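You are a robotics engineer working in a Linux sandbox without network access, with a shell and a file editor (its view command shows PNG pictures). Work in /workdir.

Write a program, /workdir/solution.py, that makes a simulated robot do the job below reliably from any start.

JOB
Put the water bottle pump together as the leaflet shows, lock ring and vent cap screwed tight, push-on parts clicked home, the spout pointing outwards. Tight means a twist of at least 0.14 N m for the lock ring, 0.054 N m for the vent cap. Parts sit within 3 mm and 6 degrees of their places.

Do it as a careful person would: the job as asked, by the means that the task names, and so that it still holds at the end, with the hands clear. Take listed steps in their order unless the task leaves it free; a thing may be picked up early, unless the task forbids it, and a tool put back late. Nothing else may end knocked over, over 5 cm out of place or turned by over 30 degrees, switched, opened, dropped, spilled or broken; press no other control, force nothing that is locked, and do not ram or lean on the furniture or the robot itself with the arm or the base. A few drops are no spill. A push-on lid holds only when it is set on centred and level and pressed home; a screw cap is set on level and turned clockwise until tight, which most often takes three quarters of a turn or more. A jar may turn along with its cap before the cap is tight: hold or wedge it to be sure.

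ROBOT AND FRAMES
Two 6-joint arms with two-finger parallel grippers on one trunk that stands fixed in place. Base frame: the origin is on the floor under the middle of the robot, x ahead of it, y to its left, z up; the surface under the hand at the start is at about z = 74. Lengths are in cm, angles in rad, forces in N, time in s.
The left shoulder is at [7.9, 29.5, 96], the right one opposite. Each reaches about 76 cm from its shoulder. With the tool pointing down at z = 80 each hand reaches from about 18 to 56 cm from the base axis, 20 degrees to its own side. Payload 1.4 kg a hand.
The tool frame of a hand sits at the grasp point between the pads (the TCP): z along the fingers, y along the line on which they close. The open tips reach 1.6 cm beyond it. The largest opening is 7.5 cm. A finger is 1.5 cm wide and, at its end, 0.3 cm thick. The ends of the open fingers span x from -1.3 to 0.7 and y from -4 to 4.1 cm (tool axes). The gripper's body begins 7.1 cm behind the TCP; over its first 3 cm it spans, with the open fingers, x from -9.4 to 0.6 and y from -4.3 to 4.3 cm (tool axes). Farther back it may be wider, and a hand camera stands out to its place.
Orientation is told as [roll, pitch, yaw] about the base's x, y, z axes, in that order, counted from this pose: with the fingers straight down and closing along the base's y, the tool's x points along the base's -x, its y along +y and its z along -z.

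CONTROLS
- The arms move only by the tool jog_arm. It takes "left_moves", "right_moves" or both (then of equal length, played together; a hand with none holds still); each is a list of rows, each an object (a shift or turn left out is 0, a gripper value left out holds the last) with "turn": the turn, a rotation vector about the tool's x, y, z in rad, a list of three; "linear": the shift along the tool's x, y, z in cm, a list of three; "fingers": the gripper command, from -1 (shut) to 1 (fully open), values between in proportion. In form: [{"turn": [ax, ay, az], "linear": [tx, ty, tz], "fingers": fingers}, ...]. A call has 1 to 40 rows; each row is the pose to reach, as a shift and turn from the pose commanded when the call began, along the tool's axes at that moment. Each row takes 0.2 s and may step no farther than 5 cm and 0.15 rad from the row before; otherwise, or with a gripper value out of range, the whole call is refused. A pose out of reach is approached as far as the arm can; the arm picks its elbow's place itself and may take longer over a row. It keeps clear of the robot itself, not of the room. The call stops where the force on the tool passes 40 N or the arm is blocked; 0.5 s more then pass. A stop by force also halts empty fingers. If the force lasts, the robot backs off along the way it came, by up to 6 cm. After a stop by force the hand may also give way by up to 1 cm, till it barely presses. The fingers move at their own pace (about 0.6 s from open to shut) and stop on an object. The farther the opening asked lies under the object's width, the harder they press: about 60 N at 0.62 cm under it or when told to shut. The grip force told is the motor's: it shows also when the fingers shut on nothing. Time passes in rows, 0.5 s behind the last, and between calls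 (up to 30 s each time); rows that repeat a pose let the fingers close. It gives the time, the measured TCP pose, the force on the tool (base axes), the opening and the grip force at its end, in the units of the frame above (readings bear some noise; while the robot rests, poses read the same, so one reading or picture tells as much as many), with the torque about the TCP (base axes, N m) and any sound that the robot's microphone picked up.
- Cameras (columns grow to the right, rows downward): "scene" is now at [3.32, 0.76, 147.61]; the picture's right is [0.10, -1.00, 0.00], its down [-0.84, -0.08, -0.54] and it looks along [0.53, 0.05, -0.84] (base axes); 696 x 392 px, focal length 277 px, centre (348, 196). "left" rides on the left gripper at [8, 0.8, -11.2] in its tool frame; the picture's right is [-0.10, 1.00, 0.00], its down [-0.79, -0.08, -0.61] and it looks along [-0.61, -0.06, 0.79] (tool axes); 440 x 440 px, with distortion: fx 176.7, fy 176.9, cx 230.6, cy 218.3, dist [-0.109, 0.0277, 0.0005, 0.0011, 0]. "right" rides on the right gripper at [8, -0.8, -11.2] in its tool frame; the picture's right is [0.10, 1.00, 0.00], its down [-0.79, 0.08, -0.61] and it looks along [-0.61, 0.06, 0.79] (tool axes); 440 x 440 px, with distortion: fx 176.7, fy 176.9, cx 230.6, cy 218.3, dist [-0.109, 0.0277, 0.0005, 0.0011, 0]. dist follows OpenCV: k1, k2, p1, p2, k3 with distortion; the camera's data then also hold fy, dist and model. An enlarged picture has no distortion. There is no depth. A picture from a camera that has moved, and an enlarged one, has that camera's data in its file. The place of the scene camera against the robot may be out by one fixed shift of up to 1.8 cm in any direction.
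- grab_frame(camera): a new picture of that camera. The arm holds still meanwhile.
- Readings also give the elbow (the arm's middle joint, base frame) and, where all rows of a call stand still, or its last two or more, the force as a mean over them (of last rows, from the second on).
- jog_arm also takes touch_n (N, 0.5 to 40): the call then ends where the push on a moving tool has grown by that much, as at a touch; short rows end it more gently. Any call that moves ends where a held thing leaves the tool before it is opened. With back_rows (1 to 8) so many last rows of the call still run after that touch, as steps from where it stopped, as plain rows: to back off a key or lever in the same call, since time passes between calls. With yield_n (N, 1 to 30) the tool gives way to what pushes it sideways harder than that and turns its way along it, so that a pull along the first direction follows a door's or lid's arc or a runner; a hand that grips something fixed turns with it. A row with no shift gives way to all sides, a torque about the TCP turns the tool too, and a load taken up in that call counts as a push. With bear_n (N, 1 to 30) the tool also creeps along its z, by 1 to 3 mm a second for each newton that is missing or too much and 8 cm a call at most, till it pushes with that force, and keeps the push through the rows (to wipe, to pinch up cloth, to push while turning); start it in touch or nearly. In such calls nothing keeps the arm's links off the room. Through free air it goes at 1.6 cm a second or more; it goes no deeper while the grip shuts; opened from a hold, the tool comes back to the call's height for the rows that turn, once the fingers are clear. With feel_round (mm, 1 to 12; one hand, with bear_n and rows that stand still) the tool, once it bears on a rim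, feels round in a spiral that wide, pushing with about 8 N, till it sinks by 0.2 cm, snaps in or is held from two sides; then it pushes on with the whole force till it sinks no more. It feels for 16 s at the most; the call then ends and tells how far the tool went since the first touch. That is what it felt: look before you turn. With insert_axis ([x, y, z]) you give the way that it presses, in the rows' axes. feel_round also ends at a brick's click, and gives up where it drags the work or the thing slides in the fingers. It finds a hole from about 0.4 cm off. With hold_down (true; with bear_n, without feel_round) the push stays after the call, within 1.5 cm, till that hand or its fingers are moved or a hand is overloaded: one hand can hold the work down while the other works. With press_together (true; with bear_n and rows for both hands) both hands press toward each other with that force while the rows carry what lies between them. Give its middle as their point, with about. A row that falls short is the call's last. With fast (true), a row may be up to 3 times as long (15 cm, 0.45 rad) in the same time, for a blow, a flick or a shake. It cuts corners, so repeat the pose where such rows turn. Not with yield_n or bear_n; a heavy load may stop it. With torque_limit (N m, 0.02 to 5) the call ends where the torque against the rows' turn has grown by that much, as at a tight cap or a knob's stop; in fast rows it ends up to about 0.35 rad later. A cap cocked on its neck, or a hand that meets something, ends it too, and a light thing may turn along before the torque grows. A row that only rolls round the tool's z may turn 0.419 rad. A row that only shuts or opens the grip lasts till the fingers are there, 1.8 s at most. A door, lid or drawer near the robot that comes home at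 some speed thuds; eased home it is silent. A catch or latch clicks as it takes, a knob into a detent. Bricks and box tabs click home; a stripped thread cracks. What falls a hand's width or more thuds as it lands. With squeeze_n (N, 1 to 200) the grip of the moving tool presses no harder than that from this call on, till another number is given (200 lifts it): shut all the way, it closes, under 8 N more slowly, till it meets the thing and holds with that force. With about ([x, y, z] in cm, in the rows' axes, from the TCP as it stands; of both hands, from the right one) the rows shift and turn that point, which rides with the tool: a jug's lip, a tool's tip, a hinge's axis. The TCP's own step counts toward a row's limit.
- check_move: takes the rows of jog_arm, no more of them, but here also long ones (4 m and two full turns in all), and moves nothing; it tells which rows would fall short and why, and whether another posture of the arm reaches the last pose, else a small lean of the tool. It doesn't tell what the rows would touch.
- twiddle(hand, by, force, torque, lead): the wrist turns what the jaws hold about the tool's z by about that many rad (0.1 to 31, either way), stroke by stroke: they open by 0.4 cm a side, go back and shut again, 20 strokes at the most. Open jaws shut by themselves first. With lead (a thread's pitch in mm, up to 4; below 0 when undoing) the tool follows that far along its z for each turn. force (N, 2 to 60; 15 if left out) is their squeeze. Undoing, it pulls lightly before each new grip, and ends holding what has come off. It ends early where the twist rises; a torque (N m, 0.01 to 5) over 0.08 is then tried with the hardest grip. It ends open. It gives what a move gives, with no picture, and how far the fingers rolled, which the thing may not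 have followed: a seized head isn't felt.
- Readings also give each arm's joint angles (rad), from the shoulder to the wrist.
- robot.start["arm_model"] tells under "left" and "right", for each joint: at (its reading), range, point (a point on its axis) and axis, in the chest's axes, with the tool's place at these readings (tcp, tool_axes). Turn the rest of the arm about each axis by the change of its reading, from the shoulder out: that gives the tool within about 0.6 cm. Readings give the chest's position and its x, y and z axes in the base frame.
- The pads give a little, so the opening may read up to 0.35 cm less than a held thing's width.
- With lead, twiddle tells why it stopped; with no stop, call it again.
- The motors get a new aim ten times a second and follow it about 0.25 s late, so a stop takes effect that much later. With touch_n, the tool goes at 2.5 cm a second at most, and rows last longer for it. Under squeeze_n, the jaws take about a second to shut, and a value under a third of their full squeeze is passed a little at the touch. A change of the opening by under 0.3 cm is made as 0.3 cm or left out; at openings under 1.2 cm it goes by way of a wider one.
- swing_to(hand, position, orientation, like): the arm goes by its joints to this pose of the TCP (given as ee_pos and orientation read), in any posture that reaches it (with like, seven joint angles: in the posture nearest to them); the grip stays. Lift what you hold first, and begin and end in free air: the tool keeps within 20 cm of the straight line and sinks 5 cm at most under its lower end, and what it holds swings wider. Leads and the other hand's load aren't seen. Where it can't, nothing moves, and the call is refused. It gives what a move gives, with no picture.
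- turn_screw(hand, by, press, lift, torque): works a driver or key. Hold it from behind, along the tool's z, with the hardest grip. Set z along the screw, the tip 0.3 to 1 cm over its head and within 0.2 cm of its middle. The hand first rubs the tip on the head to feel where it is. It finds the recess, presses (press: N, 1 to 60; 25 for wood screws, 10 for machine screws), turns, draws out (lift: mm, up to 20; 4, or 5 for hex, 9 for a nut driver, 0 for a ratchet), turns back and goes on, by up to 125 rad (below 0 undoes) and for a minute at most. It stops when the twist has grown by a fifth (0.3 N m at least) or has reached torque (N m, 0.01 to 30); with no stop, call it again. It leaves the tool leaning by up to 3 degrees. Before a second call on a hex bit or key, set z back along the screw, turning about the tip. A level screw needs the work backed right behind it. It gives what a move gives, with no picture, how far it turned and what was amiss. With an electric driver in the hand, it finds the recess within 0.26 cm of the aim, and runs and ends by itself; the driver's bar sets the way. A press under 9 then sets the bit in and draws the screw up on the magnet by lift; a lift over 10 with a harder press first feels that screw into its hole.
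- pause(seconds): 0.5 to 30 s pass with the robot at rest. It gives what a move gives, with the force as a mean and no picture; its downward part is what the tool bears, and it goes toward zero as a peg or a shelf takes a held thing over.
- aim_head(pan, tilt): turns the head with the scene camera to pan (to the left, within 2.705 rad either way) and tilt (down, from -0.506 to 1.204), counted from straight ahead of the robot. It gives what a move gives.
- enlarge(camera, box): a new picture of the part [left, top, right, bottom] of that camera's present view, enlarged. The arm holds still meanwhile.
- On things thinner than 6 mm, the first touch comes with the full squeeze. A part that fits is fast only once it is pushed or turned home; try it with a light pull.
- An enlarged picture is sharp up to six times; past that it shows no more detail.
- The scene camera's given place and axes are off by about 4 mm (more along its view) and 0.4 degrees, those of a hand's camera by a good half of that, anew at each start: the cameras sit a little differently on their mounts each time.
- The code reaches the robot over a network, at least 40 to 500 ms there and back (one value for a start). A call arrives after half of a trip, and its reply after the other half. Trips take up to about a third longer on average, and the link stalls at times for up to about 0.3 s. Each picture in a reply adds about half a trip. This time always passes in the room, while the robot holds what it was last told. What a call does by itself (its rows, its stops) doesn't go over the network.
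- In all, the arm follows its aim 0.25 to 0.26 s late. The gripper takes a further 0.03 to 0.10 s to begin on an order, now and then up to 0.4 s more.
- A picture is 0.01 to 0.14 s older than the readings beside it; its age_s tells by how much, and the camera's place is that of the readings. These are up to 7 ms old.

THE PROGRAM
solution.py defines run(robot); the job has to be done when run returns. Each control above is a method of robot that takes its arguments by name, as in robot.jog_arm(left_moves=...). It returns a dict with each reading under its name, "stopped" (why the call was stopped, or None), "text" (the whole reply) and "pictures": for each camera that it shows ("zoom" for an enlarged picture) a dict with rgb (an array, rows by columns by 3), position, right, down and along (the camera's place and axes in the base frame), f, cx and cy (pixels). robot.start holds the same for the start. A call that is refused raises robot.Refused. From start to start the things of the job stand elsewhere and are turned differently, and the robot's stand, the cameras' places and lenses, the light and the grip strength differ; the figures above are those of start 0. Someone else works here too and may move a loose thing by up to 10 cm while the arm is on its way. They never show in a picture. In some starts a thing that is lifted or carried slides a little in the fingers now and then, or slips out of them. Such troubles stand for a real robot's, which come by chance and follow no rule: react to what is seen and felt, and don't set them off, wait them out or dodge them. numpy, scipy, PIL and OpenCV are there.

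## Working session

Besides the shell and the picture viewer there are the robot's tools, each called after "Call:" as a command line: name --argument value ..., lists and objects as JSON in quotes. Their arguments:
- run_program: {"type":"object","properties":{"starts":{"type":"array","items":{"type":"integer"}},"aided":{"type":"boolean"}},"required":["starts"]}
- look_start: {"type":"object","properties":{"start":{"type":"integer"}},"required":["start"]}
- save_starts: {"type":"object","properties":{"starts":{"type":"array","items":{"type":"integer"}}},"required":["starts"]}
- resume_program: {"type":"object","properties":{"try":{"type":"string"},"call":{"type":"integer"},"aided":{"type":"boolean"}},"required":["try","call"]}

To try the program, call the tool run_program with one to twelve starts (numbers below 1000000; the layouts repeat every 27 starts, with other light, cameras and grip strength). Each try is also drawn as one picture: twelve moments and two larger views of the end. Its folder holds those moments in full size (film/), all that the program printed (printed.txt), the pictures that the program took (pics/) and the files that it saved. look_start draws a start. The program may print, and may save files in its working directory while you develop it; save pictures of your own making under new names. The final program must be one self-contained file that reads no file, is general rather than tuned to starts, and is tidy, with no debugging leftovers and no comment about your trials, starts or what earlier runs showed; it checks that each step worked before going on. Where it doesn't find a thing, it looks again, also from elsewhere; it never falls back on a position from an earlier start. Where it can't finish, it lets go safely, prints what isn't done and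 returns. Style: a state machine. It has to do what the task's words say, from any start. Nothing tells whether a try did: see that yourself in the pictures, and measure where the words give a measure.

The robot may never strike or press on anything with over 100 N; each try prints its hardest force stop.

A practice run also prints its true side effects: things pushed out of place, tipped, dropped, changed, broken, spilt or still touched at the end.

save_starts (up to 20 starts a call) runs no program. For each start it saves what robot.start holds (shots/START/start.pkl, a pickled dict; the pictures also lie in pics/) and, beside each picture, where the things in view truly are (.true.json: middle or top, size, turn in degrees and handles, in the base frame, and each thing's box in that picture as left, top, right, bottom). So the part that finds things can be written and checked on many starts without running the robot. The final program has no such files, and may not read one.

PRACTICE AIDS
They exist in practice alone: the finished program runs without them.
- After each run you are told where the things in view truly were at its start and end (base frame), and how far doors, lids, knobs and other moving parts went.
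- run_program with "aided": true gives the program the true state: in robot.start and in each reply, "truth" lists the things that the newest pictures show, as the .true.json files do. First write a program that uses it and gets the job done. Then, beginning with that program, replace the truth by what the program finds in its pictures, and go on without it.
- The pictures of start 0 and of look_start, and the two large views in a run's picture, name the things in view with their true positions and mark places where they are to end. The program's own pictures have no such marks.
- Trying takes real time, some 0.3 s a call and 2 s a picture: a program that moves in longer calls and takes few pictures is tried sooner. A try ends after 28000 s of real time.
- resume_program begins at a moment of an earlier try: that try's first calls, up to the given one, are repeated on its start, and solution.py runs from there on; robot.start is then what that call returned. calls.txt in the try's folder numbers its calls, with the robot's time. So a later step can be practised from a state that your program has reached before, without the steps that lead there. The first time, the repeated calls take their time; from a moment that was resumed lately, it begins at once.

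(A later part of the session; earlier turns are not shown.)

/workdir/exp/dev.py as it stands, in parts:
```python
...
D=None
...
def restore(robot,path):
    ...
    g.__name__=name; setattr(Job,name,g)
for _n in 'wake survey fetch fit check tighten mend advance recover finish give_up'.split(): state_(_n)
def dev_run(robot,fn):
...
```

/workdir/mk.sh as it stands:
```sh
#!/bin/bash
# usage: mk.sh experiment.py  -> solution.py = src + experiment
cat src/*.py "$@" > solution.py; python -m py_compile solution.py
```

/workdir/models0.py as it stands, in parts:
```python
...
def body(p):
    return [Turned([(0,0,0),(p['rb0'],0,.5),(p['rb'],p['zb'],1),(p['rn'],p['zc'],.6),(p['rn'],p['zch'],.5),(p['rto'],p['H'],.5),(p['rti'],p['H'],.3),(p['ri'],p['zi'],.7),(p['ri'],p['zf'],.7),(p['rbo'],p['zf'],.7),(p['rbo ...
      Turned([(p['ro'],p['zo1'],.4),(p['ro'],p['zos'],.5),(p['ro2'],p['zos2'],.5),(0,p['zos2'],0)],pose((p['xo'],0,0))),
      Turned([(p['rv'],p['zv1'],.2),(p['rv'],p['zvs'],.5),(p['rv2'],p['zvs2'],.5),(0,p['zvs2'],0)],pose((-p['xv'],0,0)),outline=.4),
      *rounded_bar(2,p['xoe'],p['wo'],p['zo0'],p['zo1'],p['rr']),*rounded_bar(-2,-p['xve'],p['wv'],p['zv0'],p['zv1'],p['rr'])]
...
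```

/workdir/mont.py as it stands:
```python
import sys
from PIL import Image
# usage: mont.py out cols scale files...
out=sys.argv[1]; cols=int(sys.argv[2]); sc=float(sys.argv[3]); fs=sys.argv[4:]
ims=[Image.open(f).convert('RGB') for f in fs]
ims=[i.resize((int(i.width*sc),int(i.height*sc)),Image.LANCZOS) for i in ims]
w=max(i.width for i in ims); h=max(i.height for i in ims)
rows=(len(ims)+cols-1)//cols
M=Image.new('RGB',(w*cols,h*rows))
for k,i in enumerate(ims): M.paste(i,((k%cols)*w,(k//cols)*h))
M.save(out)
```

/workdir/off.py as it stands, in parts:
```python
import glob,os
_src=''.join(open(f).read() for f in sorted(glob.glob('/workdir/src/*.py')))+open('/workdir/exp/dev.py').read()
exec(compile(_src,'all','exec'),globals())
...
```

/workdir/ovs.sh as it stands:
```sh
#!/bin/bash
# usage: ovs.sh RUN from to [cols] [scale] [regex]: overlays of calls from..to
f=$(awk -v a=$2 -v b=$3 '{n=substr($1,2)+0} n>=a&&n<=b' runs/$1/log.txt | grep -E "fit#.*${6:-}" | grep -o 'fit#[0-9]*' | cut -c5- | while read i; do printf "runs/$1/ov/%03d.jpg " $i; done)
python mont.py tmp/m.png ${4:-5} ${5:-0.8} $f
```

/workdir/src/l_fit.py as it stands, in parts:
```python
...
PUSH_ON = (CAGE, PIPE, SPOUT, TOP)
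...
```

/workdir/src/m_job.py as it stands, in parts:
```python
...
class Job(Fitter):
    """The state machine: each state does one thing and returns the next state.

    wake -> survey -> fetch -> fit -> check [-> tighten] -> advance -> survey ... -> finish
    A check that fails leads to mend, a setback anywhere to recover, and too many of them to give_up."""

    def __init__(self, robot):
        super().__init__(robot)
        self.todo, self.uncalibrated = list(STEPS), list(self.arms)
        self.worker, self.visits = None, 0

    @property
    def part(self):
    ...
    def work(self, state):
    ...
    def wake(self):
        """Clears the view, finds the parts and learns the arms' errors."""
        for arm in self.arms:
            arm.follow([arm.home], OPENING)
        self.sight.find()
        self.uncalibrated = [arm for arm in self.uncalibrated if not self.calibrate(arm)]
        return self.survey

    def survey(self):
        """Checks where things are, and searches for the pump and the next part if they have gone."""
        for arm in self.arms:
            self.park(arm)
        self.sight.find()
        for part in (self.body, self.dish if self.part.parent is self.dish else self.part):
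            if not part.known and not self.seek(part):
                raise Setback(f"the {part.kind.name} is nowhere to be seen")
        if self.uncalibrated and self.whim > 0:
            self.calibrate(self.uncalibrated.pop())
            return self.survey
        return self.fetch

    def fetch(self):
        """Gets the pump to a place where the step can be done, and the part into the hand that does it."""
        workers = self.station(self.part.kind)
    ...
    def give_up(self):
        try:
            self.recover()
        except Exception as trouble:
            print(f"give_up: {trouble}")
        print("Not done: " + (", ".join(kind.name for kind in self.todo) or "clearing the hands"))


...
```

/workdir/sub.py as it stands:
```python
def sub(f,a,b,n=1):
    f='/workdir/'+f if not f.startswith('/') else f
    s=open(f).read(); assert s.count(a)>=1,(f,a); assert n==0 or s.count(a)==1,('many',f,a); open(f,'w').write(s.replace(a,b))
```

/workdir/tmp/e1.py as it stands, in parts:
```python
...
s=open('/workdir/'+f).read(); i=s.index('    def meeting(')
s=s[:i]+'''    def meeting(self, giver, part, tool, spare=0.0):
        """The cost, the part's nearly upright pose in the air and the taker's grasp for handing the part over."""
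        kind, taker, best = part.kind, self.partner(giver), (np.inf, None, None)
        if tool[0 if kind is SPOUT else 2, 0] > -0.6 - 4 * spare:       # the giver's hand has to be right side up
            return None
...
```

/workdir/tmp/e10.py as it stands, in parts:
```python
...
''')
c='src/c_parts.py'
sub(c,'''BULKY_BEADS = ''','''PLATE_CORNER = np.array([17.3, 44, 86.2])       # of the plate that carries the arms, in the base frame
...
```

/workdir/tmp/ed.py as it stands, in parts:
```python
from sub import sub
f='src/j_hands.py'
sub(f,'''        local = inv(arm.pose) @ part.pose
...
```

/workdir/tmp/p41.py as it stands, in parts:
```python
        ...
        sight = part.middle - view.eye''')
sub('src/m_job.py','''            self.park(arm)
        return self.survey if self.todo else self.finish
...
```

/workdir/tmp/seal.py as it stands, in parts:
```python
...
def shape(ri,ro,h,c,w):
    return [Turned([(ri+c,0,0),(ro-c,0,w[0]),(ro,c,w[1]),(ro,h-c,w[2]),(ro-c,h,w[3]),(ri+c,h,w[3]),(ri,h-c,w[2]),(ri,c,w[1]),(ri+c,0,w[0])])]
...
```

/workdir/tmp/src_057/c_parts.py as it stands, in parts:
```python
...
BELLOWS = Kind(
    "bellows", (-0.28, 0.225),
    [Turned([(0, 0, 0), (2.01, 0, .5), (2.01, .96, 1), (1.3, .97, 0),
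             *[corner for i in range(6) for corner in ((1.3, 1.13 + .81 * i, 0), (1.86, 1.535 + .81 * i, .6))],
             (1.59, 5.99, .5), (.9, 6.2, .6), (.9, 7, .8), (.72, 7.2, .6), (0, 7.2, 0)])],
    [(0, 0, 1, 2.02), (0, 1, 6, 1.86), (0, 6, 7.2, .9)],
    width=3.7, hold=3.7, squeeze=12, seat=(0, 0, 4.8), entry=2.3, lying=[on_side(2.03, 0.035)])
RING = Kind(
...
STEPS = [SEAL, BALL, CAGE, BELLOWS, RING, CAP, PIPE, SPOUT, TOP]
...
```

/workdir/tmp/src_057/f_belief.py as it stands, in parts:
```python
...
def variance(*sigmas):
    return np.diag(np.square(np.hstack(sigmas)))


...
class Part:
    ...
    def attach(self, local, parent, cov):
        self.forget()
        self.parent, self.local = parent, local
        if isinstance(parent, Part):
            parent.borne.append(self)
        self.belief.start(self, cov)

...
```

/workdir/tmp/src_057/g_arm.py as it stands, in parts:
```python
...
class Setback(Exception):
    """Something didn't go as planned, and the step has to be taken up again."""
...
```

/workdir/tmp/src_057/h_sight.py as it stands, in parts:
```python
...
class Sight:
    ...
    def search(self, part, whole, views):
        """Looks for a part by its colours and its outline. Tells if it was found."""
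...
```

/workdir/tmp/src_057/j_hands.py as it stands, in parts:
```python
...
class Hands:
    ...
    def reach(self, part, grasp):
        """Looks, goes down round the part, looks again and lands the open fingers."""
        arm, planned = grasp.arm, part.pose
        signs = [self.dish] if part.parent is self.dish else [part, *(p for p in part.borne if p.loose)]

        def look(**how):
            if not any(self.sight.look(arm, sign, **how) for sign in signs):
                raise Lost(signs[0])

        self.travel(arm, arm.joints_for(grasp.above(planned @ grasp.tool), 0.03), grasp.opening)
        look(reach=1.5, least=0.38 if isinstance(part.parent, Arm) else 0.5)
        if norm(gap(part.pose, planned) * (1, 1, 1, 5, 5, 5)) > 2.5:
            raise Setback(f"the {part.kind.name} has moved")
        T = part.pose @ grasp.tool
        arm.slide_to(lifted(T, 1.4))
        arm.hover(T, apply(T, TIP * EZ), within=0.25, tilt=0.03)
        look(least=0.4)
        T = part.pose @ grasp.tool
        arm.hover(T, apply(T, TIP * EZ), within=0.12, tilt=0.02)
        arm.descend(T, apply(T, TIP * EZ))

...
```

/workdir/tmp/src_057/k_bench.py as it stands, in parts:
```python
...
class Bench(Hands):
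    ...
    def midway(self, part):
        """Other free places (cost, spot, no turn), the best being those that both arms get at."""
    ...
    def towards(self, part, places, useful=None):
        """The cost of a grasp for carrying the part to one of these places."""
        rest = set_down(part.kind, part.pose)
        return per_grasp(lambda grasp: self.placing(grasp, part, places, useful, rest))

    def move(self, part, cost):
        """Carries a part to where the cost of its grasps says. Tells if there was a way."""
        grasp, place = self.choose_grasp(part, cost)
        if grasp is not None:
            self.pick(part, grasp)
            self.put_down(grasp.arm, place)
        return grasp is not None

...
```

```bash
cd /workdir; for s in 97 100 102 103 105 106 107; do echo; echo == $s; grep -B3 "TROUBLE" runs/057_start$s/log.txt | cut -c1-210; done; for s in 107 108 109; do echo $s; grep -B1 "STATE advance \(seal\|valve cage\)" runs/057_start$s/log.txt | cut -c1-100; done
```

```text
== 97
[45 63]  station seal ring -> right
[45 63]  take seal ring right 0.00
[47 73]   fit#38 r seal ring 0.11 517 [0.02 0.   0.  ] [ 0.  -0.   0.1]
[47 73] TROUBLE Lost('the seal ring is not where it was') look < reach < take < pick < bring < fetch
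--
[222 354]  lowered to 0.00: beside 0.54 above 0.55 tilt 0.020 F [ 1. -0.  5.]
[223 355]  push right 
[228 365]    REPLY jog_arm stopped in row 8 (right hand): the arm was blocked; the commanded pose is now the measured one stopped in row 8 (right hand): the arm was blocked; the commanded pose is now the measur
[228 365] TROUBLE Blocked('the right arm stopped in row 8 (right hand): the arm was blocked; the commanded pose is now the measured one') run < bear < push < push_ < set_on < fit
--
[340 549]   fit#174 l bellows 0.72 464 [ 0.22 -0.14  0.32] [-0.3  0.3 -2.6]
[343 556]   hover l 2 calls; miss [ 0.18  0.17 -0.06] [ 0.5 -0.7 -0.6] up 26 lag [ 4 26  4 -5 -6 -8]
[344 556]   fit#175 l bellows 0.24 578 [-0.05  0.13 -0.  ] [ 0.6 -0.2  1. ]
[344 556] TROUBLE Lost('the bellows is not where it was') look < reach < take < pick < move < <genexpr> < bring < fetch

== 100
[185 239]   fit#106 r valve cage 0.71 372 [-0.14  0.15  0.02] [ 0.1 -0.  -0.2]
[188 246]   hover r 3 calls; miss [ 0.14 -0.06 -0.03] [ 0.1 -0.   0.4] up 21 lag [ 3 25 -1 -8 11  5]
[190 248]   descend [-0.63 -0.26 -1.1  -1.06  1.09 -0.24] F [-7. -6.  2.  4.  3. -1.]
[191 250] TROUBLE Setback("the fingers would reach into the pump's neck") take < pick < bring < fetch
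--
[207 268]   fit#117 r valve cage 0.69 369 [-0.05 -0.18  0.07] [ 0.2 -0.  -0.2]
[209 272]   hover r 2 calls; miss [-0.07 -0.1   0.05] [-0.2  0.5 -0.8] up 24 lag [  2  22   2  -8 -11   4]
[211 274]   descend [-0.14 -0.05 -0.31 -0.1  -0.12  0.94] F [-5. -4.  2. -7.  3.  4.]
[212 276] TROUBLE Setback("the fingers would reach into the pump's neck") take < pick < bring < fetch

== 102
[186 250]   fit#99 l valve cage 0.66 348 [ 0.01 -0.04  0.02] [ 0.2 -0.   0.3]
[191 262]   hover l 5 calls; miss [0.03 0.08 0.  ] [ 0.5  1.6 -0.7] up 30 lag [  2  53 -39  24  10   7]
[192 264]   descend [-0.73  0.11 -0.76 -0.01 -0.23  0.57] F [ 0.  1.  2. -3.  7.  2.]
[193 266] TROUBLE Setback("the fingers would reach into the pump's neck") take < pick < bring < fetch
--
[254 348]  let_go
[254 348]  take valve cage left 0.00
[256 352]   fit#123 l valve cage 0.45 254 [-0.11 -0.13  0.16] [ 3.9 -2.8 -0.1]
[256 352] TROUBLE Lost('the valve cage is not where it was') look < reach < take < pick < bring < mend
--
[1048 1930]  move press top 
[1048 1930]  take press top left 0.78
[1050 1937]   fit#319 l press top 0.75 411 [0.05 0.22 0.08] [-0.   0.2 -1. ]
[1055 1948] TROUBLE Blocked("the left arm doesn't go where it is sent") hover < hover_ < reach < take < pick < move < <genexpr> < bring < fetch

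== 103
[539 922]   hover r 0 calls; miss [ 0.02  0.   -0.  ] [-0.2  0.3  0.2] up 24 lag [ 4 29 -4 -7 10  6]
[540 924]   descend [ 0.02  0.06  0.15  0.42 -0.44 -0.16] F [-2. -2.  3. -4.  4. 11.]
[543 930]    REPLY jog_arm stopped in row 8 (right hand): the arm was blocked (hand on something outside); the commanded pose is now the measured one stopped in row 8 (right hand): the arm was blocked (hand on 
[543 930] TROUBLE Blocked('the right arm stopped in row 8 (right hand): the arm was blocked (hand on something outside); the commanded pose is now the measured one') run < bear < hold < set_on < fit

== 105
[252 422]   descend [-0.18 -0.09 -0.22 -0.82  0.86 -0.22] F [-1. -0.  2.  8.  7. -3.]
[254 426]  put_down right 
[255 429]    REPLY jog_arm stopped in row 4 (right hand): the held thing left the tool; the commanded pose is now the measured one stopped in row 4 (right hand): the held thing left the tool; the commanded pose
[255 429] TROUBLE Setback('the right arm stopped in row 4 (right hand): the held thing left the tool; the commanded pose is now the measured one') run < follow < travel < put_down < move < station < fetch
--
[322 555]   fit#175 l bellows 0.74 459 [0.16 0.12 0.08] [ 0.2 -0.   0.3]
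[324 560]   hover l 1 calls; miss [-0.02  0.04  0.02] [-0.2  0.2  0.2] up 33 lag [ 2 13  8 -2  8  8]
[325 560]   fit#176 l bellows 0.12 560 [0.09 0.1  0.01] [ 0.  -0.2 -1. ]
[325 560] TROUBLE Lost('the bellows is not where it was') look < reach < take < pick < bring < fetch
--
[361 616]   fit#196 l bellows 0.75 437 [-0.01 -0.1   0.1 ] [ 0.8 -0.2  0.3]
[364 623]   hover l 2 calls; miss [ 0.09  0.14 -0.05] [-0.   0.3  0.1] up 29 lag [ 1 18  6 -7 10 -5]
[365 623]   fit#197 l bellows 0.22 460 [ 1.99  2.87 -0.01] [-0.5  0.3 -3.5]
[365 623] TROUBLE Lost('the bellows is not where it was') look < reach < take < pick < bring < fetch

== 106
[43 63]  land left 
[44 63]   fit#33 l pump body 0.74 656 [-0.03  0.03  0.03] [-0.   0.2 -0.5]
[45 63]   fit#34 l seal ring 0.20 632 [ 0.34 -0.18  0.84] [-1.  -1.   0.3]
[45 63] TROUBLE Setback("the seal ring can't be seen in the hand") look < land < set_on < fit
--
[256 360]  let_go
[256 360]  take bellows left 0.00
[258 363]   fit#144 l bellows 0.49 410 [-0.05 -0.17  0.04] [-1.3  0.3 -0.2]
[258 363] TROUBLE Lost('the bellows is not where it was') look < reach < take < pick < bring < mend
--
[274 383]    REPLY jog_arm None heard: pop
[275 386]   hover l 1 calls; miss [-0.03 -0.21 -0.01] [-1.1  0.3  0.2] up 32 lag [ 3 26  5 -9 -7  8]
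[276 386]   fit#157 l bellows 0.33 526 [ 0.08 -0.03 -0.1 ] [-0.2  0.2  0.2]
[276 386] TROUBLE Lost('the bellows is not where it was') look < reach < take < pick < bring < mend
--
[825 1616]   fit#275 l riser pipe 0.63 229 [-0.11  0.05 -0.14] [0.1 0.2 0. ]
[826 1616]   fit#276 s pump body 0.81 327 [ 0.09  0.   -0.05] [-0.1 -0.4  0.3]
[827 1616]   fit#277 s riser pipe 0.64 30 [0.87 0.42 0.28] [  8.1 -12.2   1.1]
[827 1616] TROUBLE Setback("the left arm can't be set there") hover < hover_ < land < engage < set_on < fit

== 107
[294 458]  move bellows 
[294 458]  take bellows right 0.00
[296 467]   fit#139 r bellows 0.47 471 [-0.16 -0.05  0.17] [ 0.2  0.2 -1.1]
[296 467] TROUBLE Lost('the bellows is not where it was') look < reach < take < pick < move < <genexpr> < bring < fetch
--
[304 472]  move bellows 
[304 472]  take bellows right 0.00
[306 482]   fit#147 r bellows 0.50 472 [-0.21  0.05  0.14] [ 0.1  0.2 -0.4]
[306 482] TROUBLE Lost('the bellows is not where it was') look < reach < take < pick < move < <genexpr> < bring < fetch
--
[314 486]  move bellows 
[314 486]  take bellows right 0.00
[316 496]   fit#155 r bellows 0.47 467 [-0.19 -0.03  0.17] [ 0.2  0.2 -1. ]
[316 496] TROUBLE Lost('the bellows is not where it was') look < reach < take < pick < move < <genexpr> < bring < fetch
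--
[746 1386]  land left 
[747 1386]   fit#248 l pump body 0.72 417 [-0.03 -0.17  0.07] [-0.4 -0.2 -0.5]
[748 1386]   fit#249 l vent cap 0.83 121 [ 0.2  -0.13  0.23] [0.1 0.1 0. ]
[752 1396] TROUBLE Blocked("the left arm doesn't go where it is sent") hover < hover_ < land < engage < set_on < fit
--
[1023 2137]   descend [-0.14 -0.08 -0.05  0.13  0.56 -0.01] F [-3.  1.  2. -5.  7. -8.]
[1025 2141]  put_down left 
[1026 2143]    REPLY jog_arm stopped in row 5 (left hand): the held thing left the tool; the commanded pose is now the measured one stopped in row 5 (left hand): the held thing left the tool; the commanded pose
[1026 2143] TROUBLE Setback('the left arm stopped in row 5 (left hand): the held thing left the tool; the commanded pose is now the measured one') run < follow < travel < put_down < move < station < fetch
107
[132 205]  off seat 0.11 -0.07 0.006 clicked False
[132 205] STATE advance seal ring real 173
--
[256 388]  off seat 0.01 -0.04 0.004 clicked True
[256 388] STATE advance valve cage real 325
108
[123 171]  off seat 0.14 -0.08 0.007 clicked False
[123 171] STATE advance seal ring real 145
--
[216 283]  off seat 0.04 -0.03 0.003 clicked True
[216 283] STATE advance valve cage real 241
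109
[112 141]  off seat 0.04 -0.15 0.009 clicked False
[112 141] STATE advance seal ring real 130
--
[250 316]  off seat 0.04 -0.03 0.004 clicked True
[250 316] STATE advance valve cage real 280
```

```bash
cd /workdir && awk -F'[][ ]' '$2>=205 && $2<=345' runs/057_start106/log.txt | grep -v "fit#.* s \(seal\|dish\|lock\|vent\|press\|spout\|riser\)" | cut -c1-140; ./ovs.sh 057_start106 245 300 8 0.55 "bellows"; cp tmp/m.png tmp/m1.png; ./ovs.sh 057_start107 294 330 8 0.55 " [rl] bellows"; cp tmp/m.png tmp/m2.png; ./ovs.sh 057_start105 320 372 8 0.55 "bellows";  cp tmp/m.png tmp/m3.png; ./ovs.sh 057_start97 338 352 8 0.55 "bellows"; python -c "
import cv2,numpy as np
ims=[cv2.imread('/workdir/tmp/%s.png'%n) for n in ('m1','m2','m3','m')]
w=max(i.shape[1] for i in ims)
cv2.imwrite('/workdir/tmp/m.png',np.vstack([np.pad(i,((0,0),(0,w-i.shape[1]),(0,0))) for i in ims]))"
```

```text
[207 290]   descend [ 0.39 -0.13  0.14 -0.16 -0.5   0.1 ] F [-2.  1.  6. -2. 20. -4.]
[210 295]  station bellows -> 
[210 295] STATE survey bellows real 234
[213 299]   fit#122 s pump body 0.83 538 [ 0.02 -0.05 -0.15] [ 0.  -0.1  0.9]
[216 299]   fit#128 s bellows 0.79 289 [-0.03 -0.02  0.06] [ 0.1 -0.  -0.3]
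[217 299] STATE fetch bellows real 241
[217 299]  station bellows -> left
[217 299]  take bellows left 0.00
[219 304]   fit#130 l bellows 0.78 475 [-0.01 -0.09  0.1 ] [-0.3 -0.   3. ]
[222 311]   hover l 2 calls; miss [-0.06 -0.05  0.05] [-0.4 -0.5  0.5] up 28 lag [ 3 16  7 -2 10 -5]
[223 311]   fit#131 l bellows 0.82 573 [0.01 0.01 0.06] [-0.3 -0.1  2.4]
[223 311]   hover l 0 calls; miss [-0.05 -0.03  0.04] [-0.4 -0.5  1.4] up 27 lag [ 3 16  7 -2 10 -5]
[224 313]   descend [-0.13  0.01 -0.18  0.38  0.9  -1.42] F [-1.  0.  2. -8.  2.  3.]
[226 318] STATE fit bellows real 250
[227 321]  land left 
[228 321]   fit#132 l pump body 0.71 688 [ 0.04  0.04 -0.01] [-0.3 -0.  -0.1]
[229 321]   fit#133 l bellows 0.86 473 [ 0.16 -0.1   0.12] [-0.4 -0.3 -0. ]
[236 338]   hover l 6 calls; miss [-0.03  0.06  0.02] [ 0.4 -0.  -0. ] up 23 lag [ 4 17  2 -7 11  7]
[237 338]   fit#134 l pump body 0.70 636 [ 0.   -0.02  0.01] [-0.3 -0.  -0.2]
[238 338]   fit#135 l bellows 0.86 488 [-0.14  0.05 -0.12] [-0.  0.  0.]
[239 338]   fit#136 s pump body 0.79 420 [ 0.08  0.01 -0.13] [-0.  -0.   0.1]
[240 338]   fit#137 s bellows 0.77 232 [-0.01 -0.02 -0.02] [ 0.5 -0.1  0. ]
[241 343]   hover l 1 calls; miss [0.02 0.06 0.  ] [ 0.2  0.3 -0. ] up 27 lag [ 4 16  2 -7 11  6]
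[242 343]   fit#138 l pump body 0.73 632 [ 0.02 -0.03 -0.02] [-0.2  0.  -0.1]
[243 343]   fit#139 l bellows 0.87 487 [-0.01  0.    0.05] [-0.1  0.  -0. ]
[243 343]   hover l 0 calls; miss [ 0.03  0.06 -0.  ] [0.2 0.3 0. ] up 28 lag [ 4 16  2 -7 11  6]
[244 345]   descend [-0.03 -0.08  0.1  -0.21 -0.42 -0.02] F [-1.  1.  2. -6. 12. -3.]
[248 352]  lowered to 0.00: beside 0.18 above 0.86 tilt 0.001 F [-6.  2.  4.]
[248 352]  leave left
[250 355] STATE check bellows real 282
[251 355]   fit#140 l pump body 0.72 512 [ 0.04  0.05 -0.02] [-0.2  0.   0. ]
[252 355]   fit#141 l bellows 0.45 545 [-0.42  0.22  0.37] [-4.1 -3.8 -0. ]
[254 358]   fit#142 l pump body 0.74 465 [-0.05 -0.02 -0.05] [0.1 0.2 0. ]
[255 358]   fit#143 l bellows 0.43 540 [-0.02 -0.12 -0.01] [-0.7  0.  -0.1]
[255 358]  inspect left bellows -> True
[255 358]  off seat 0.41 0.30 0.100 clicked False
[255 358] STATE mend bellows real 286
[256 360]  let_go
[256 360]  take bellows left 0.00
[258 363]   fit#144 l bellows 0.49 410 [-0.05 -0.17  0.04] [-1.3  0.3 -0.2]
[258 363] TROUBLE Lost('the bellows is not where it was') look < reach < take < pick < bring < mend
[258 363] STATE recover bellows real 290
[259 366] STATE survey bellows real 291
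[261 366]   fit#145 s pump body 0.83 332 [ 0.09 -0.   -0.09] [ 0.  -0.1  0.1]
[265 366] STATE fetch bellows real 296
[265 366]  station bellows -> left
[265 366] STATE check bellows real 296
[267 371]   fit#152 l pump body 0.72 485 [ 0.02  0.15 -0.02] [0.3 0.2 0.2]
[268 371]   fit#153 l bellows 0.41 572 [-0.03  0.02 -0.04] [0.4 0.1 0. ]
[270 376]   fit#154 s pump body 0.83 328 [ 0.09  0.01 -0.1 ] [ 0.  -0.1  0.1]
[271 376]   fit#155 s bellows 0.54 281 [ 0.07 -0.13  0.38] [-0.1 -2.8  0.5]
[271 376]  inspect left bellows -> True
[271 376]  off seat 0.30 0.63 0.135 clicked False
[271 376] STATE mend bellows real 303
[271 376]  let_go
[271 376]  take bellows left 0.00
[273 380]   fit#156 l bellows 0.58 415 [ 0.11 -0.34 -0.09] [-2.6 -0.7 -0.6]
[274 383]    REPLY jog_arm None heard: pop
[275 386]   hover l 1 calls; miss [-0.03 -0.21 -0.01] [-1.1  0.3  0.2] up 32 lag [ 3 26  5 -9 -7  8]
[276 386]   fit#157 l bellows 0.33 526 [ 0.08 -0.03 -0.1 ] [-0.2  0.2  0.2]
[276 386] TROUBLE Lost('the bellows is not where it was') look < reach < take < pick < bring < mend
[276 386] STATE recover bellows real 311
[278 391] STATE survey bellows real 313
[280 391]   fit#158 s pump body 0.81 331 [ 0.09 -0.06 -0.09] [ 0.  -0.1 -0. ]
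[284 391] STATE fetch bellows real 317
[284 391]  station bellows -> left
[284 391] STATE check bellows real 317
[286 396]   fit#165 l pump body 0.73 466 [ 0.08 -0.11 -0.05] [-0.1  0.1 -0.1]
[287 396]   fit#166 l bellows 0.37 598 [-0.06  0.14  0.68] [ 0.9 -2.9 -0.4]
[289 400]   fit#167 s pump body 0.81 336 [ 0.08 -0.04 -0.1 ] [ 0.  -0.1 -0. ]
[290 400]   fit#168 s bellows 0.76 266 [ 0.06 -0.23 -0.21] [5.2 6.7 0.5]
[290 400]  inspect left bellows -> True
[290 400]  off seat 0.34 0.51 0.008 clicked False
[290 400] STATE mend bellows real 323
[290 400]  let_go
[290 400]  take bellows left 0.00
[292 405]   fit#169 l bellows 0.71 427 [ 0.19  0.22 -0.42] [0.1 0.5 0.4]
[294 409]   hover l 1 calls; miss [ 0.16  0.09 -0.05] [-0.3 -0.3  0.3] up 28 lag [  2  31 -12   5  10   8]
[295 409]   fit#170 l bellows 0.71 532 [ 0.13 -0.08 -0.11] [-0.  -0.2 -0. ]
[296 412]   hover l 1 calls; miss [ 0.03  0.06 -0.  ] [-0.2  0.   1.8] up 30 lag [ 3 28 -6 -3 11  7]
[298 415]   descend [-0.17 -0.03 -0.34  0.34  0.46 -1.76] F [-2.  2.  2. -8.  9. -1.]
[300 419] STATE fit bellows real 337
[301 421]  land left 
[302 421]   fit#171 l pump body 0.69 725 [-0.24  0.01 -0.01] [-0.1  0.2 -0.2]
[303 421]   fit#172 l bellows 0.86 483 [ 0.03  0.07 -0.01] [0.2 0.1 0. ]
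[308 433]   hover l 4 calls; miss [ 0.06  0.02 -0.02] [0.6 0.3 0. ] up 28 lag [ 5 26 -8 -4 10  7]
[309 433]   fit#173 l pump body 0.70 644 [-0.04 -0.02 -0.01] [-0.2 -0.1 -0.2]
[310 433]   fit#174 l bellows 0.87 480 [-0.03 -0.1  -0.  ] [ 0.2 -0.1  0. ]
[311 433]   fit#175 s pump body 0.78 453 [-0.07  0.02 -0.09] [-0.1 -0.1  0. ]
[312 433]   fit#176 s bellows 0.73 210 [-0.05 -0.01 -0.11] [ 0.   0.3 -0. ]
[314 440]   hover l 2 calls; miss [0.02 0.07 0.  ] [-0.2  0.5  0. ] up 27 lag [ 4 24 -4 -1  8  6]
[315 440]   fit#177 l pump body 0.70 637 [ 0.02 -0.04 -0.01] [-0.1 -0.2 -0.2]
[316 440]   fit#178 l bellows 0.87 480 [-0.01 -0.05 -0.01] [-0.5  0.  -0. ]
[316 440]   hover l 0 calls; miss [0.02 0.07 0.  ] [-0.1  0.5 -0. ] up 27 lag [ 4 24 -4 -1  8  6]
[317 442]   descend [-0.13 -0.11 -0.17  0.03 -0.24 -0.11] F [-3.  2.  3. -7.  5. -3.]
[321 448]  lowered to 0.00: beside 0.12 above 0.86 tilt 0.004 F [-8.  4.  5.]
[321 448]  leave left
[323 451] STATE check bellows real 366
[324 451]   fit#179 l pump body 0.72 521 [0.04 0.06 0.01] [-0.2 -0.1 -0.1]
[325 451]   fit#180 l bellows 0.84 533 [0.01 0.05 0.08] [-0.2 -0.1  0. ]
[327 454]   fit#181 l pump body 0.72 551 [-0.08 -0.06 -0.03] [-0.  -0.1 -0.2]
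[328 454]   fit#182 l bellows 0.78 580 [-0.04 -0.06 -0.  ] [ 0.2  0.  -0. ]
[328 454]  inspect left bellows -> True
[328 454]  off seat 0.03 0.08 0.003 clicked False
[328 454] STATE advance bellows real 371
[330 460]  let_go
[330 460] STATE survey lock ring real 372
[332 460]   fit#183 s pump body 0.80 612 [-0.04 -0.   -0.07] [0.3 0.1 0.1]
[336 460] STATE fetch lock ring real 377
[336 460]  station lock ring -> left
[336 460]  take lock ring left 0.00
[338 465]   fit#190 l lock ring 0.86 392 [-0.14  0.05  0.15] [0.1 0.1 0.9]
[340 469]   hover l 1 calls; miss [ 0.16  0.1  -0.12] [ 0.6 -0.5 -0.2] up 32 lag [ 8 23  8 -9 11  7]
[341 469]   fit#191 l lock ring 0.83 552 [-0.05 -0.08  0.08] [-0.2 -0.1  0.3]
[343 474]   hover l 2 calls; miss [ 0.12  0.03 -0.07] [ 0.4 -0.4 -0.1] up 30 lag [  8  21   7 -16  10   6]
[344 475]   descend [-0.14 -0.1  -0.01 -0.56  0.5   0.03] F [ 1.  1.  3. -8. -4.  1.]
```

View /workdir/tmp/m.png

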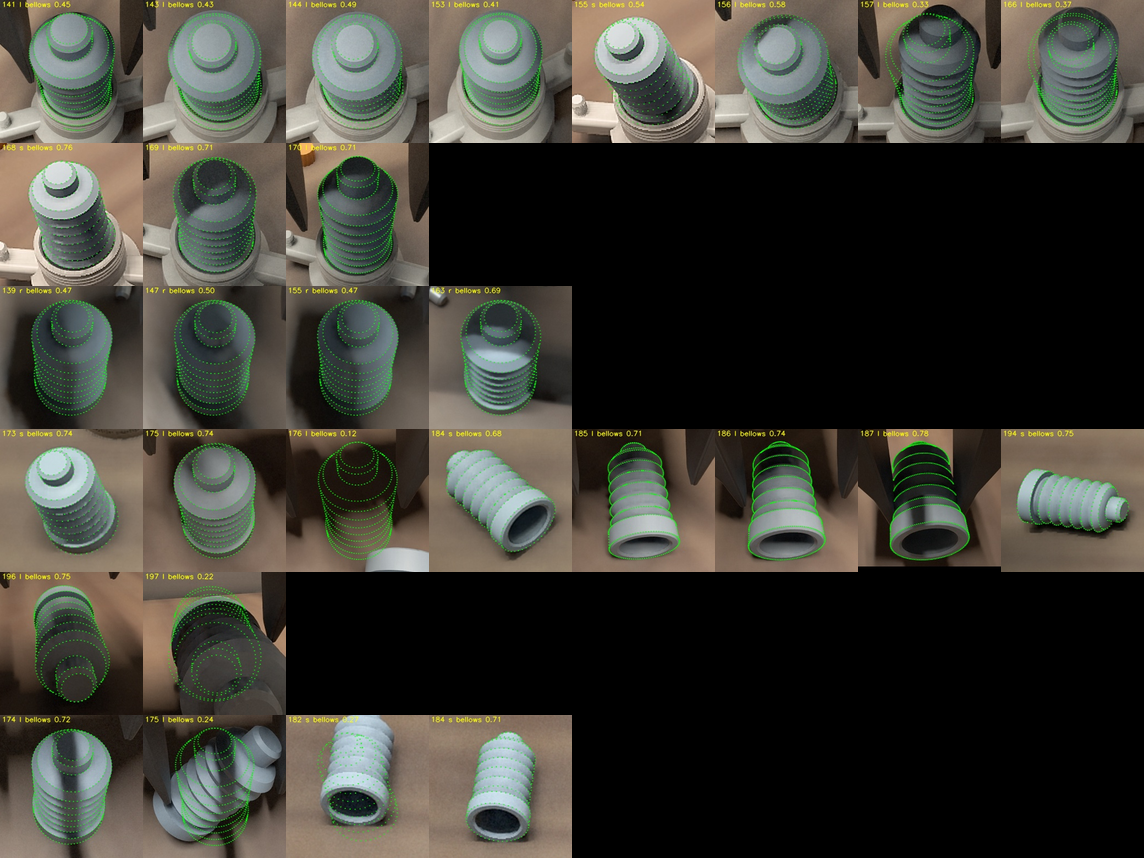

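```bash
cd /workdir && grep -l "heard: .*pop" runs/*/log.txt | tr '\n' ' '; echo; grep -h "heard" runs/05[1-7]*/log.txt | sed 's/.*heard: //' | sort | uniq -c; for f in $(grep -l "heard: .*pop" runs/*/log.txt | head -8); do echo == $f; grep -B4 -A2 "heard: .*pop" $f | cut -c1-150 | head -16; done; grep -n "heard\|clicked" src/g_arm.py; ls runs/057_start106; grep -c . runs/057_start106/calls.txt; sed -n 272,277p runs/057_start106/calls.txt | cut -c1-250
```

```text
runs/057_start106/log.txt 
      1 pop
    179 snap
== runs/057_start106/log.txt
[271 376] STATE mend bellows real 303
[271 376]  let_go
[271 376]  take bellows left 0.00
[273 380]   fit#156 l bellows 0.58 415 [ 0.11 -0.34 -0.09] [-2.6 -0.7 -0.6]
[274 383]    REPLY jog_arm None heard: pop
[275 386]   hover l 1 calls; miss [-0.03 -0.21 -0.01] [-1.1  0.3  0.2] up 32 lag [ 3 26  5 -9 -7  8]
[276 386]   fit#157 l bellows 0.33 526 [ 0.08 -0.03 -0.1 ] [-0.2  0.2  0.2]
26:    """The robot; every reply updates both arms, and a click that is heard is noted."""
29:        self.robot, self.arms, self.clicked = robot, [], False
35:            self.clicked |= bool(re.search("heard:.*(snap|click)", reply["text"]))
calls.txt
cp
film
film.png
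log.txt
ov
pics
printed.txt
rec.pkl
solution.py
1119
272 380.2 s jog_arm
273 380.5 s enlarge
274 383.1 s jog_arm
275 385.5 s jog_arm
276 385.8 s enlarge
277 388.2 s jog_arm
```

```bash
cd /workdir && sed -n 20,45p src/g_arm.py && cat > tmp/e.py <<'EOF'
from sub import sub
sub('src/g_arm.py','''and a click that is heard is noted."""''','''and it is noted when a part is heard to click home or pop off."""''')
sub('src/g_arm.py','''        self.robot, self.arms, self.clicked = robot, [], False
''','''        self.robot, self.arms, self.clicked, self.popped = robot, [], False, False
''')
sub('src/g_arm.py','''            self.clicked |= bool(re.search("heard:.*(snap|click)", reply["text"]))
''','''            if re.search("heard:.*pop", reply["text"]):
                self.clicked, self.popped = False, self.popped or not self.clicked      # or else it was an earlier part
            self.clicked |= bool(re.search("heard:.*(snap|click)", reply["text"]))
''')
sub('src/m_job.py','''            return self.survey
        return self.fetch
''','''            return self.survey
        return self.go_back if self.link.popped else self.fetch

    def go_back(self):
        """Returns to the last push-on part, which was heard to come off, and takes off what lies over it."""
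        for part in [part for part in self.body.fitted if part.kind in PUSH_ON][-1:]:
            steps = STEPS[STEPS.index(part.kind):]
            later = [other for other in self.body.borne if other.kind in steps[1:]]
            if not any(other.kind.thread for other in later):
                for other in later:
                    if not self.move(other, self.towards(other, self.midway(other))):
                        raise Setback(f"the {other.kind.name} can't be taken off")
                part.attach(part.kind.seat, self.body, variance(0.12, 0.12, 0.4, 0.06, 0.06, 0.1))
                self.todo, self.mendings = steps, 0
        self.link.popped = False
        return self.survey
''')
sub('src/m_job.py','''    A check that fails leads to mend, a setback anywhere to recover, and too many of them to give_up."""''',
'''    A check that fails leads to mend, a part that pops off to go_back, a setback anywhere to recover,
    and too many of them to give_up."""''')
sub('src/c_parts.py','''width=3.7, hold=3.7, squeeze=12, seat''','''width=3.7, hold=3.7, squeeze=12, play=2.8, seat''')
sub('src/j_hands.py','''least=0.38 if isinstance(part.parent, Arm) else 0.5)''','''least=0.38 if isinstance(part.parent, Arm) else 0.44)''')
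sub('exp/dev.py',"'wake survey fetch fit","'wake survey go_back fetch fit")
EOF
PYTHONPATH=.:$PYTHONPATH python tmp/e.py; cat > exp/r.py <<'EOF'
def main(robot):
    H=restore(robot,'/workdir/runs/057_start106/cp/330_survey.pkl'); D.job=H
    H.link.popped=True
    adv=Job.advance
    def advance(s):
        k=s.part.kind; r=adv(s); return s.finish if k is BELLOWS else r
    Job.advance=advance
    H.work(H.survey)
EOF
ls runs/057_start106/cp/330*; ./mk.sh exp/dev.py exp/r.py; awk 'length>120' src/*
```

```text
class Blocked(Setback):
    """An arm has met something."""


class Link:
    """The robot; every reply updates both arms, and a click that is heard is noted."""

    def __init__(self, robot):
        self.robot, self.arms, self.clicked = robot, [], False
        self.berth = 0.0        # more room between the arms, once the robot has found them too close

    def call(self, name, **arguments):
        reply = getattr(self.robot, name)(**arguments)
        if "left_ee_pos" in reply:
            self.clicked |= bool(re.search("heard:.*(snap|click)", reply["text"]))
            for arm in self.arms:
                arm.read(reply)
                if reply["stopped"]:        # a stop of either arm resets the commands of both
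                    arm.lose_aim()
                    if re.search(arm.side + " hand.*held thing left", reply["stopped"]):
                        arm.lose_load()
        return reply


class Arm:
runs/057_start106/cp/330_survey.pkl
```

Call:
resume_program --try "057_start106" --call 330

```text
start 106: the program ran to its end; ended at 677 s after 142 calls; force stops 0; side effects: none; picture: runs/058_start106/film.png
truly, at the start (base frame, cm): pump body middle [49.7, 41.8, 76.9], turned 34.0 degrees; seal ring middle [42.3, 50.1, 74.4], turned -171.0 degrees; valve ball middle [34.1, 45.5, 75.2], turned -34.0 degrees; bellows middle [34.0, 33.8, 77.6], turned 140.0 degrees; valve cage middle [34.9, 54.4, 75.3], turned 138.0 degrees; lock ring middle [26.7, 56.6, 74.9], turned -51.0 degrees; vent cap middle [57.6, 23.9, 74.8], turned -109.0 degrees; riser pipe middle [65.7, 11.2, 74.8], turned -151.0 degrees; spout middle [40.2, 28.1, 74.8], turned 164.0 degrees; press top middle [69.4, 30.9, 75.0], turned 89.0 degrees; small dish middle [34.1, 45.5, 74.5], turned -34.0 degrees; pump carton middle [47.4, 79.9, 81.5], turned -31.0 degrees
truly, at the end (base frame, cm): pump body middle [45.6, 16.2, 76.9], turned -95.0 degrees; seal ring middle [45.5, 16.3, 78.4], turned 58.0 degrees; valve ball middle [45.6, 16.3, 79.8], turned 167.0 degrees; bellows middle [45.6, 16.3, 82.4], turned 114.0 degrees; valve cage middle [45.6, 16.3, 80.1], turned -11.0 degrees; lock ring middle [26.7, 56.6, 74.9], turned -51.0 degrees; vent cap middle [57.6, 23.9, 74.8], turned -109.0 degrees; riser pipe middle [65.7, 11.2, 74.8], turned -151.0 degrees; spout middle [40.2, 28.1, 74.8], turned 164.0 degrees; press top middle [69.4, 30.9, 75.0], turned 89.0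 degrees; small dish middle [34.1, 45.5, 74.5], turned -34.0 degrees
The pump is put together.
```

```bash
cd /workdir && grep -v "fit#\|hover\|descend" runs/058_start106/log.txt | cut -c1-140
```

```text
[330 0] STATE survey lock ring real 0
[336 0] STATE go_back lock ring real 3
[336 0]  move bellows 
[336 0]  take bellows left 0.40
[346 483]  put_down left 
[355 500] STATE survey valve cage real 24
[361 503] STATE fetch valve cage real 28
[361 503]  station valve cage -> left
[361 503] STATE check valve cage real 28
[364 509]  inspect left valve cage -> True
[364 509]  off seat 0.01 0.12 0.003 clicked False
[364 509] STATE mend valve cage real 31
[364 509]  press left valve cage
[373 524]  push left    
[374 527]    REPLY jog_arm None heard: snap
[375 528] STATE check valve cage real 39
[382 533]  inspect left valve cage -> True
[382 533]  off seat 0.05 0.04 0.007 clicked True
[382 533] STATE advance valve cage real 44
[384 538]  let_go
[384 538] STATE survey bellows real 45
[389 538] STATE fetch bellows real 47
[389 538]  station bellows -> left
[389 538]  move bellows 
[389 538]  take bellows left 0.40
[401 565]  put_down left 
[409 579] STATE survey bellows real 64
[416 582] STATE fetch bellows real 67
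[416 582]  station bellows -> left
[416 582]  take bellows left 0.00
[429 610] STATE fit bellows real 76
[430 612]  land left 
[463 666]  lowered to 0.00: beside 0.17 above 0.19 tilt 0.016 F [-1.  1.  2.]
[463 666]  leave left
[465 669] STATE check bellows real 113
[470 672]  inspect left bellows -> True
[470 672]  off seat 0.04 0.08 0.002 clicked False
[470 672] STATE advance bellows real 116
[472 677]  let_go
[472 677] STATE finish lock ring real 118
[472 677] real 118 s
```

```bash
cd /workdir && ./mk.sh && python3 -m pyflakes solution.py; awk 'length>120' solution.py | wc -l; wc -l solution.py; grep -n -i -E "debug|start [0-9]+|trial|pickle|open\(|imwrite|\.save\(|truth" solution.py | head -30; cp solution.py tmp/solution_pure_15.py; ls src
```

```text
0
2753 solution.py
1112:    def open(self, width):
1821:            arm.open(arm.width + 1.2)
1838:        arm.open(arm.width + by)
2339:            helper.open(helper.grasp.opening)
2509:                arm.open(grasp.opening)
a_geometry.py
b_shapes.py
c_parts.py
d_fit.py
e_chain.py
f_belief.py
g_arm.py
h_sight.py
i_plan.py
j_hands.py
k_bench.py
l_fit.py
m_job.py
python3.13: No module named pyflakes
```

```bash
cd /workdir && cat src/m_job*
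```

```text
# ---------------------------------------------------------------- the job

PATIENCE = 45       # states gone through for one part before giving up


class Job(Fitter):
    """The state machine: each state does one thing and returns the next state.

    wake -> survey -> fetch -> fit -> check [-> tighten] -> advance -> survey ... -> finish
    A check that fails leads to mend, a part that pops off to go_back, a setback anywhere to recover,
    and too many of them to give_up."""

    def __init__(self, robot):
        super().__init__(robot)
        self.todo, self.uncalibrated = list(STEPS), list(self.arms)
        self.worker, self.visits = None, 0

    @property
    def part(self):
        return self.parts[self.todo[0]]

    def work(self, state):
        while state is not None:
            self.visits += 1
            try:
                state = state() if self.visits <= PATIENCE else self.give_up()
            except Exception as trouble:        # whatever it is, the hands have to be got clear
                print(f"{state.__name__}: {trouble}")
                self.whim = min(self.whim + 0.7, 3.0)
                state = self.recover

    def wake(self):
        """Clears the view, finds the parts and learns the arms' errors."""
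        for arm in self.arms:
            arm.follow([arm.home], OPENING)
        self.sight.find()
        self.uncalibrated = [arm for arm in self.uncalibrated if not self.calibrate(arm)]
        return self.survey

    def survey(self):
        """Checks where things are, and searches for the pump and the next part if they have gone."""
        for arm in self.arms:
            self.park(arm)
        self.sight.find()
        for part in (self.body, self.dish if self.part.parent is self.dish else self.part):
            if not part.known and not self.seek(part):
                raise Setback(f"the {part.kind.name} is nowhere to be seen")
        if self.uncalibrated and self.whim > 0:
            self.calibrate(self.uncalibrated.pop())
            return self.survey
        return self.go_back if self.link.popped else self.fetch

    def go_back(self):
        """Returns to the last push-on part, which was heard to come off, and takes off what lies over it."""
        for part in [part for part in self.body.fitted if part.kind in PUSH_ON][-1:]:
            steps = STEPS[STEPS.index(part.kind):]
            later = [other for other in self.body.borne if other.kind in steps[1:]]
            if not any(other.kind.thread for other in later):
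                for other in later:
                    if not self.move(other, self.towards(other, self.midway(other))):
                        raise Setback(f"the {other.kind.name} can't be taken off")
                part.attach(part.kind.seat, self.body, variance(0.12, 0.12, 0.4, 0.06, 0.06, 0.1))
                self.todo, self.mendings = steps, 0
        self.link.popped = False
        return self.survey

    def fetch(self):
        """Gets the pump to a place where the step can be done, and the part into the hand that does it."""
        workers = self.station(self.part.kind)
        if workers and self.part.parent is self.body:
            self.worker = workers[0]
            return self.check
        self.worker = workers and self.bring(self.part, workers)
        return self.fit if self.worker else self.survey

    def fit(self):
        self.set_on(self.worker)
        return self.check

    def check(self):
        """Looks whether the part sits in its place."""
        part, kind = self.part, self.part.kind
        seen = self.inspect(self.worker, part)
        beside, above, tilt = self.off_seat(part)
        if kind in PUSH_ON and self.link.clicked:
            if kind is SPOUT and seen and tilt > 0.07:
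                self.point_outwards(self.worker, part)
                return self.check
            return self.advance
        if kind.thread and self.turned > 1:
            return self.tighten
        if not seen and kind is SEAL and not self.mendings:
            return self.mend
        if not seen:
            part.forget()
            raise Lost(part)
        slack = 0.6 if kind is RING else 0.28       # a level ring this far down can only be round the neck
        if beside > slack or tilt > 0.09 or not -0.4 < above < kind.thread + slack:
            return self.mend
        if kind.thread:
            return self.tighten
        return self.mend if kind in PUSH_ON and self.mendings < 2 else self.advance

    def tighten(self):
        """Screws the part until it resists; without that sign, it has to look seated after plenty of turns."""
        part = self.part
        resisted = self.screw(self.worker, part)
        self.withdraw(self.worker)
        self.body.loosen(variance(0.4, 0.4, 0, 0, 0, 0.06))
        part.loosen(variance(0, 0, 0.3, 0, 0, 0))
        seen, low = self.look_at_both(self.worker, part), 0.65 * part.kind.thread + 0.05
        if not seen or self.off_seat(part)[1] > 0.7 * low:      # heights show badly from straight above
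            self.park(self.worker)
            seen |= self.look_at_both(self.sight.head, part)
        above = self.off_seat(part)[1] if seen else 0.0
        if above < low and (resisted or (seen and self.turned > 2 * THREAD_TURN)):
            return self.advance
        self.mendings += 1
        return self.tighten if self.mendings < 6 else self.give_up

    def mend(self):
        """Presses a part that stands proud, and takes one that is out of place up again."""
        part, kind = self.part, self.part.kind
        beside, above, tilt = self.off_seat(part)
        self.mendings += 1
        if self.mendings % 4 == 0:
            part.forget()
            raise Lost(part)
        if kind is SEAL and above > 0.9:
            self.centre(self.worker, part)
            return self.check
        if kind is SEAL or (kind in (*PUSH_ON, BELLOWS) and beside < 0.3 and tilt < 0.09 and self.mendings % 4 < 3):
            self.press(self.worker, part)
            return self.check
        self.withdraw(self.worker)
        self.let_go()
        self.worker = self.bring(part, [self.worker])
        return self.fit if self.worker else self.survey

    def advance(self):
        """Counts the part as fitted, and clears the hands."""
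        part = self.part
        if part.kind not in (BELLOWS, SPOUT):
            part.attach(part.kind.seat, self.body, variance([0.03] * 3, [0.01] * 3))
        self.body.fitted.append(part)
        self.todo.pop(0)
        self.link.clicked, self.link.berth = False, 0.0
        self.turned, self.visits, self.mendings, self.whim = 0.0, 0, 0, 0.0
        self.withdraw(self.worker)
        self.park(self.worker)
        self.let_go()
        return self.survey if self.todo else self.finish

    def recover(self):
        """Gets both hands clear and empty."""
        if self.sight.table is None:
            return self.wake
        for arm in self.arms:
            part = arm.load
            if part is not None and part.upright and self.body.known and part is not self.body:
                beside, above, _ = self.off_seat(part)
                if beside < 0.5 and above < part.kind.entry - 0.3:
                    self.leave(arm)
        for arm in sorted(self.arms, key=lambda arm: (arm is self.holder, -arm.pose[2, 3])):
            with contextlib.suppress(Setback):      # the other arm may have to make way first
                if arm is self.holder:
                    self.let_go()
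                self.withdraw(arm)
                self.park(arm)
        for arm in self.arms:
            self.withdraw(arm)
        for arm in sorted(self.arms, key=lambda arm: arm.load is not None):
            if arm.load is not None:
                self.sight.find()
                self.put_away(arm)
            self.park(arm)
        if self.todo and self.whim > 1 and self.part.parent is None:        # it may have been mistaken
            self.part.forget()
        return self.survey if self.todo else self.finish

    def finish(self):
        for arm in self.arms:
            self.park(arm)
        print("The pump is put together.")

    def give_up(self):
        try:
            self.recover()
        except Exception as trouble:
            print(f"give_up: {trouble}")
        print("Not done: " + (", ".join(kind.name for kind in self.todo) or "clearing the hands"))


def run(robot):
    job = Job(robot)
    job.work(job.wake)
```

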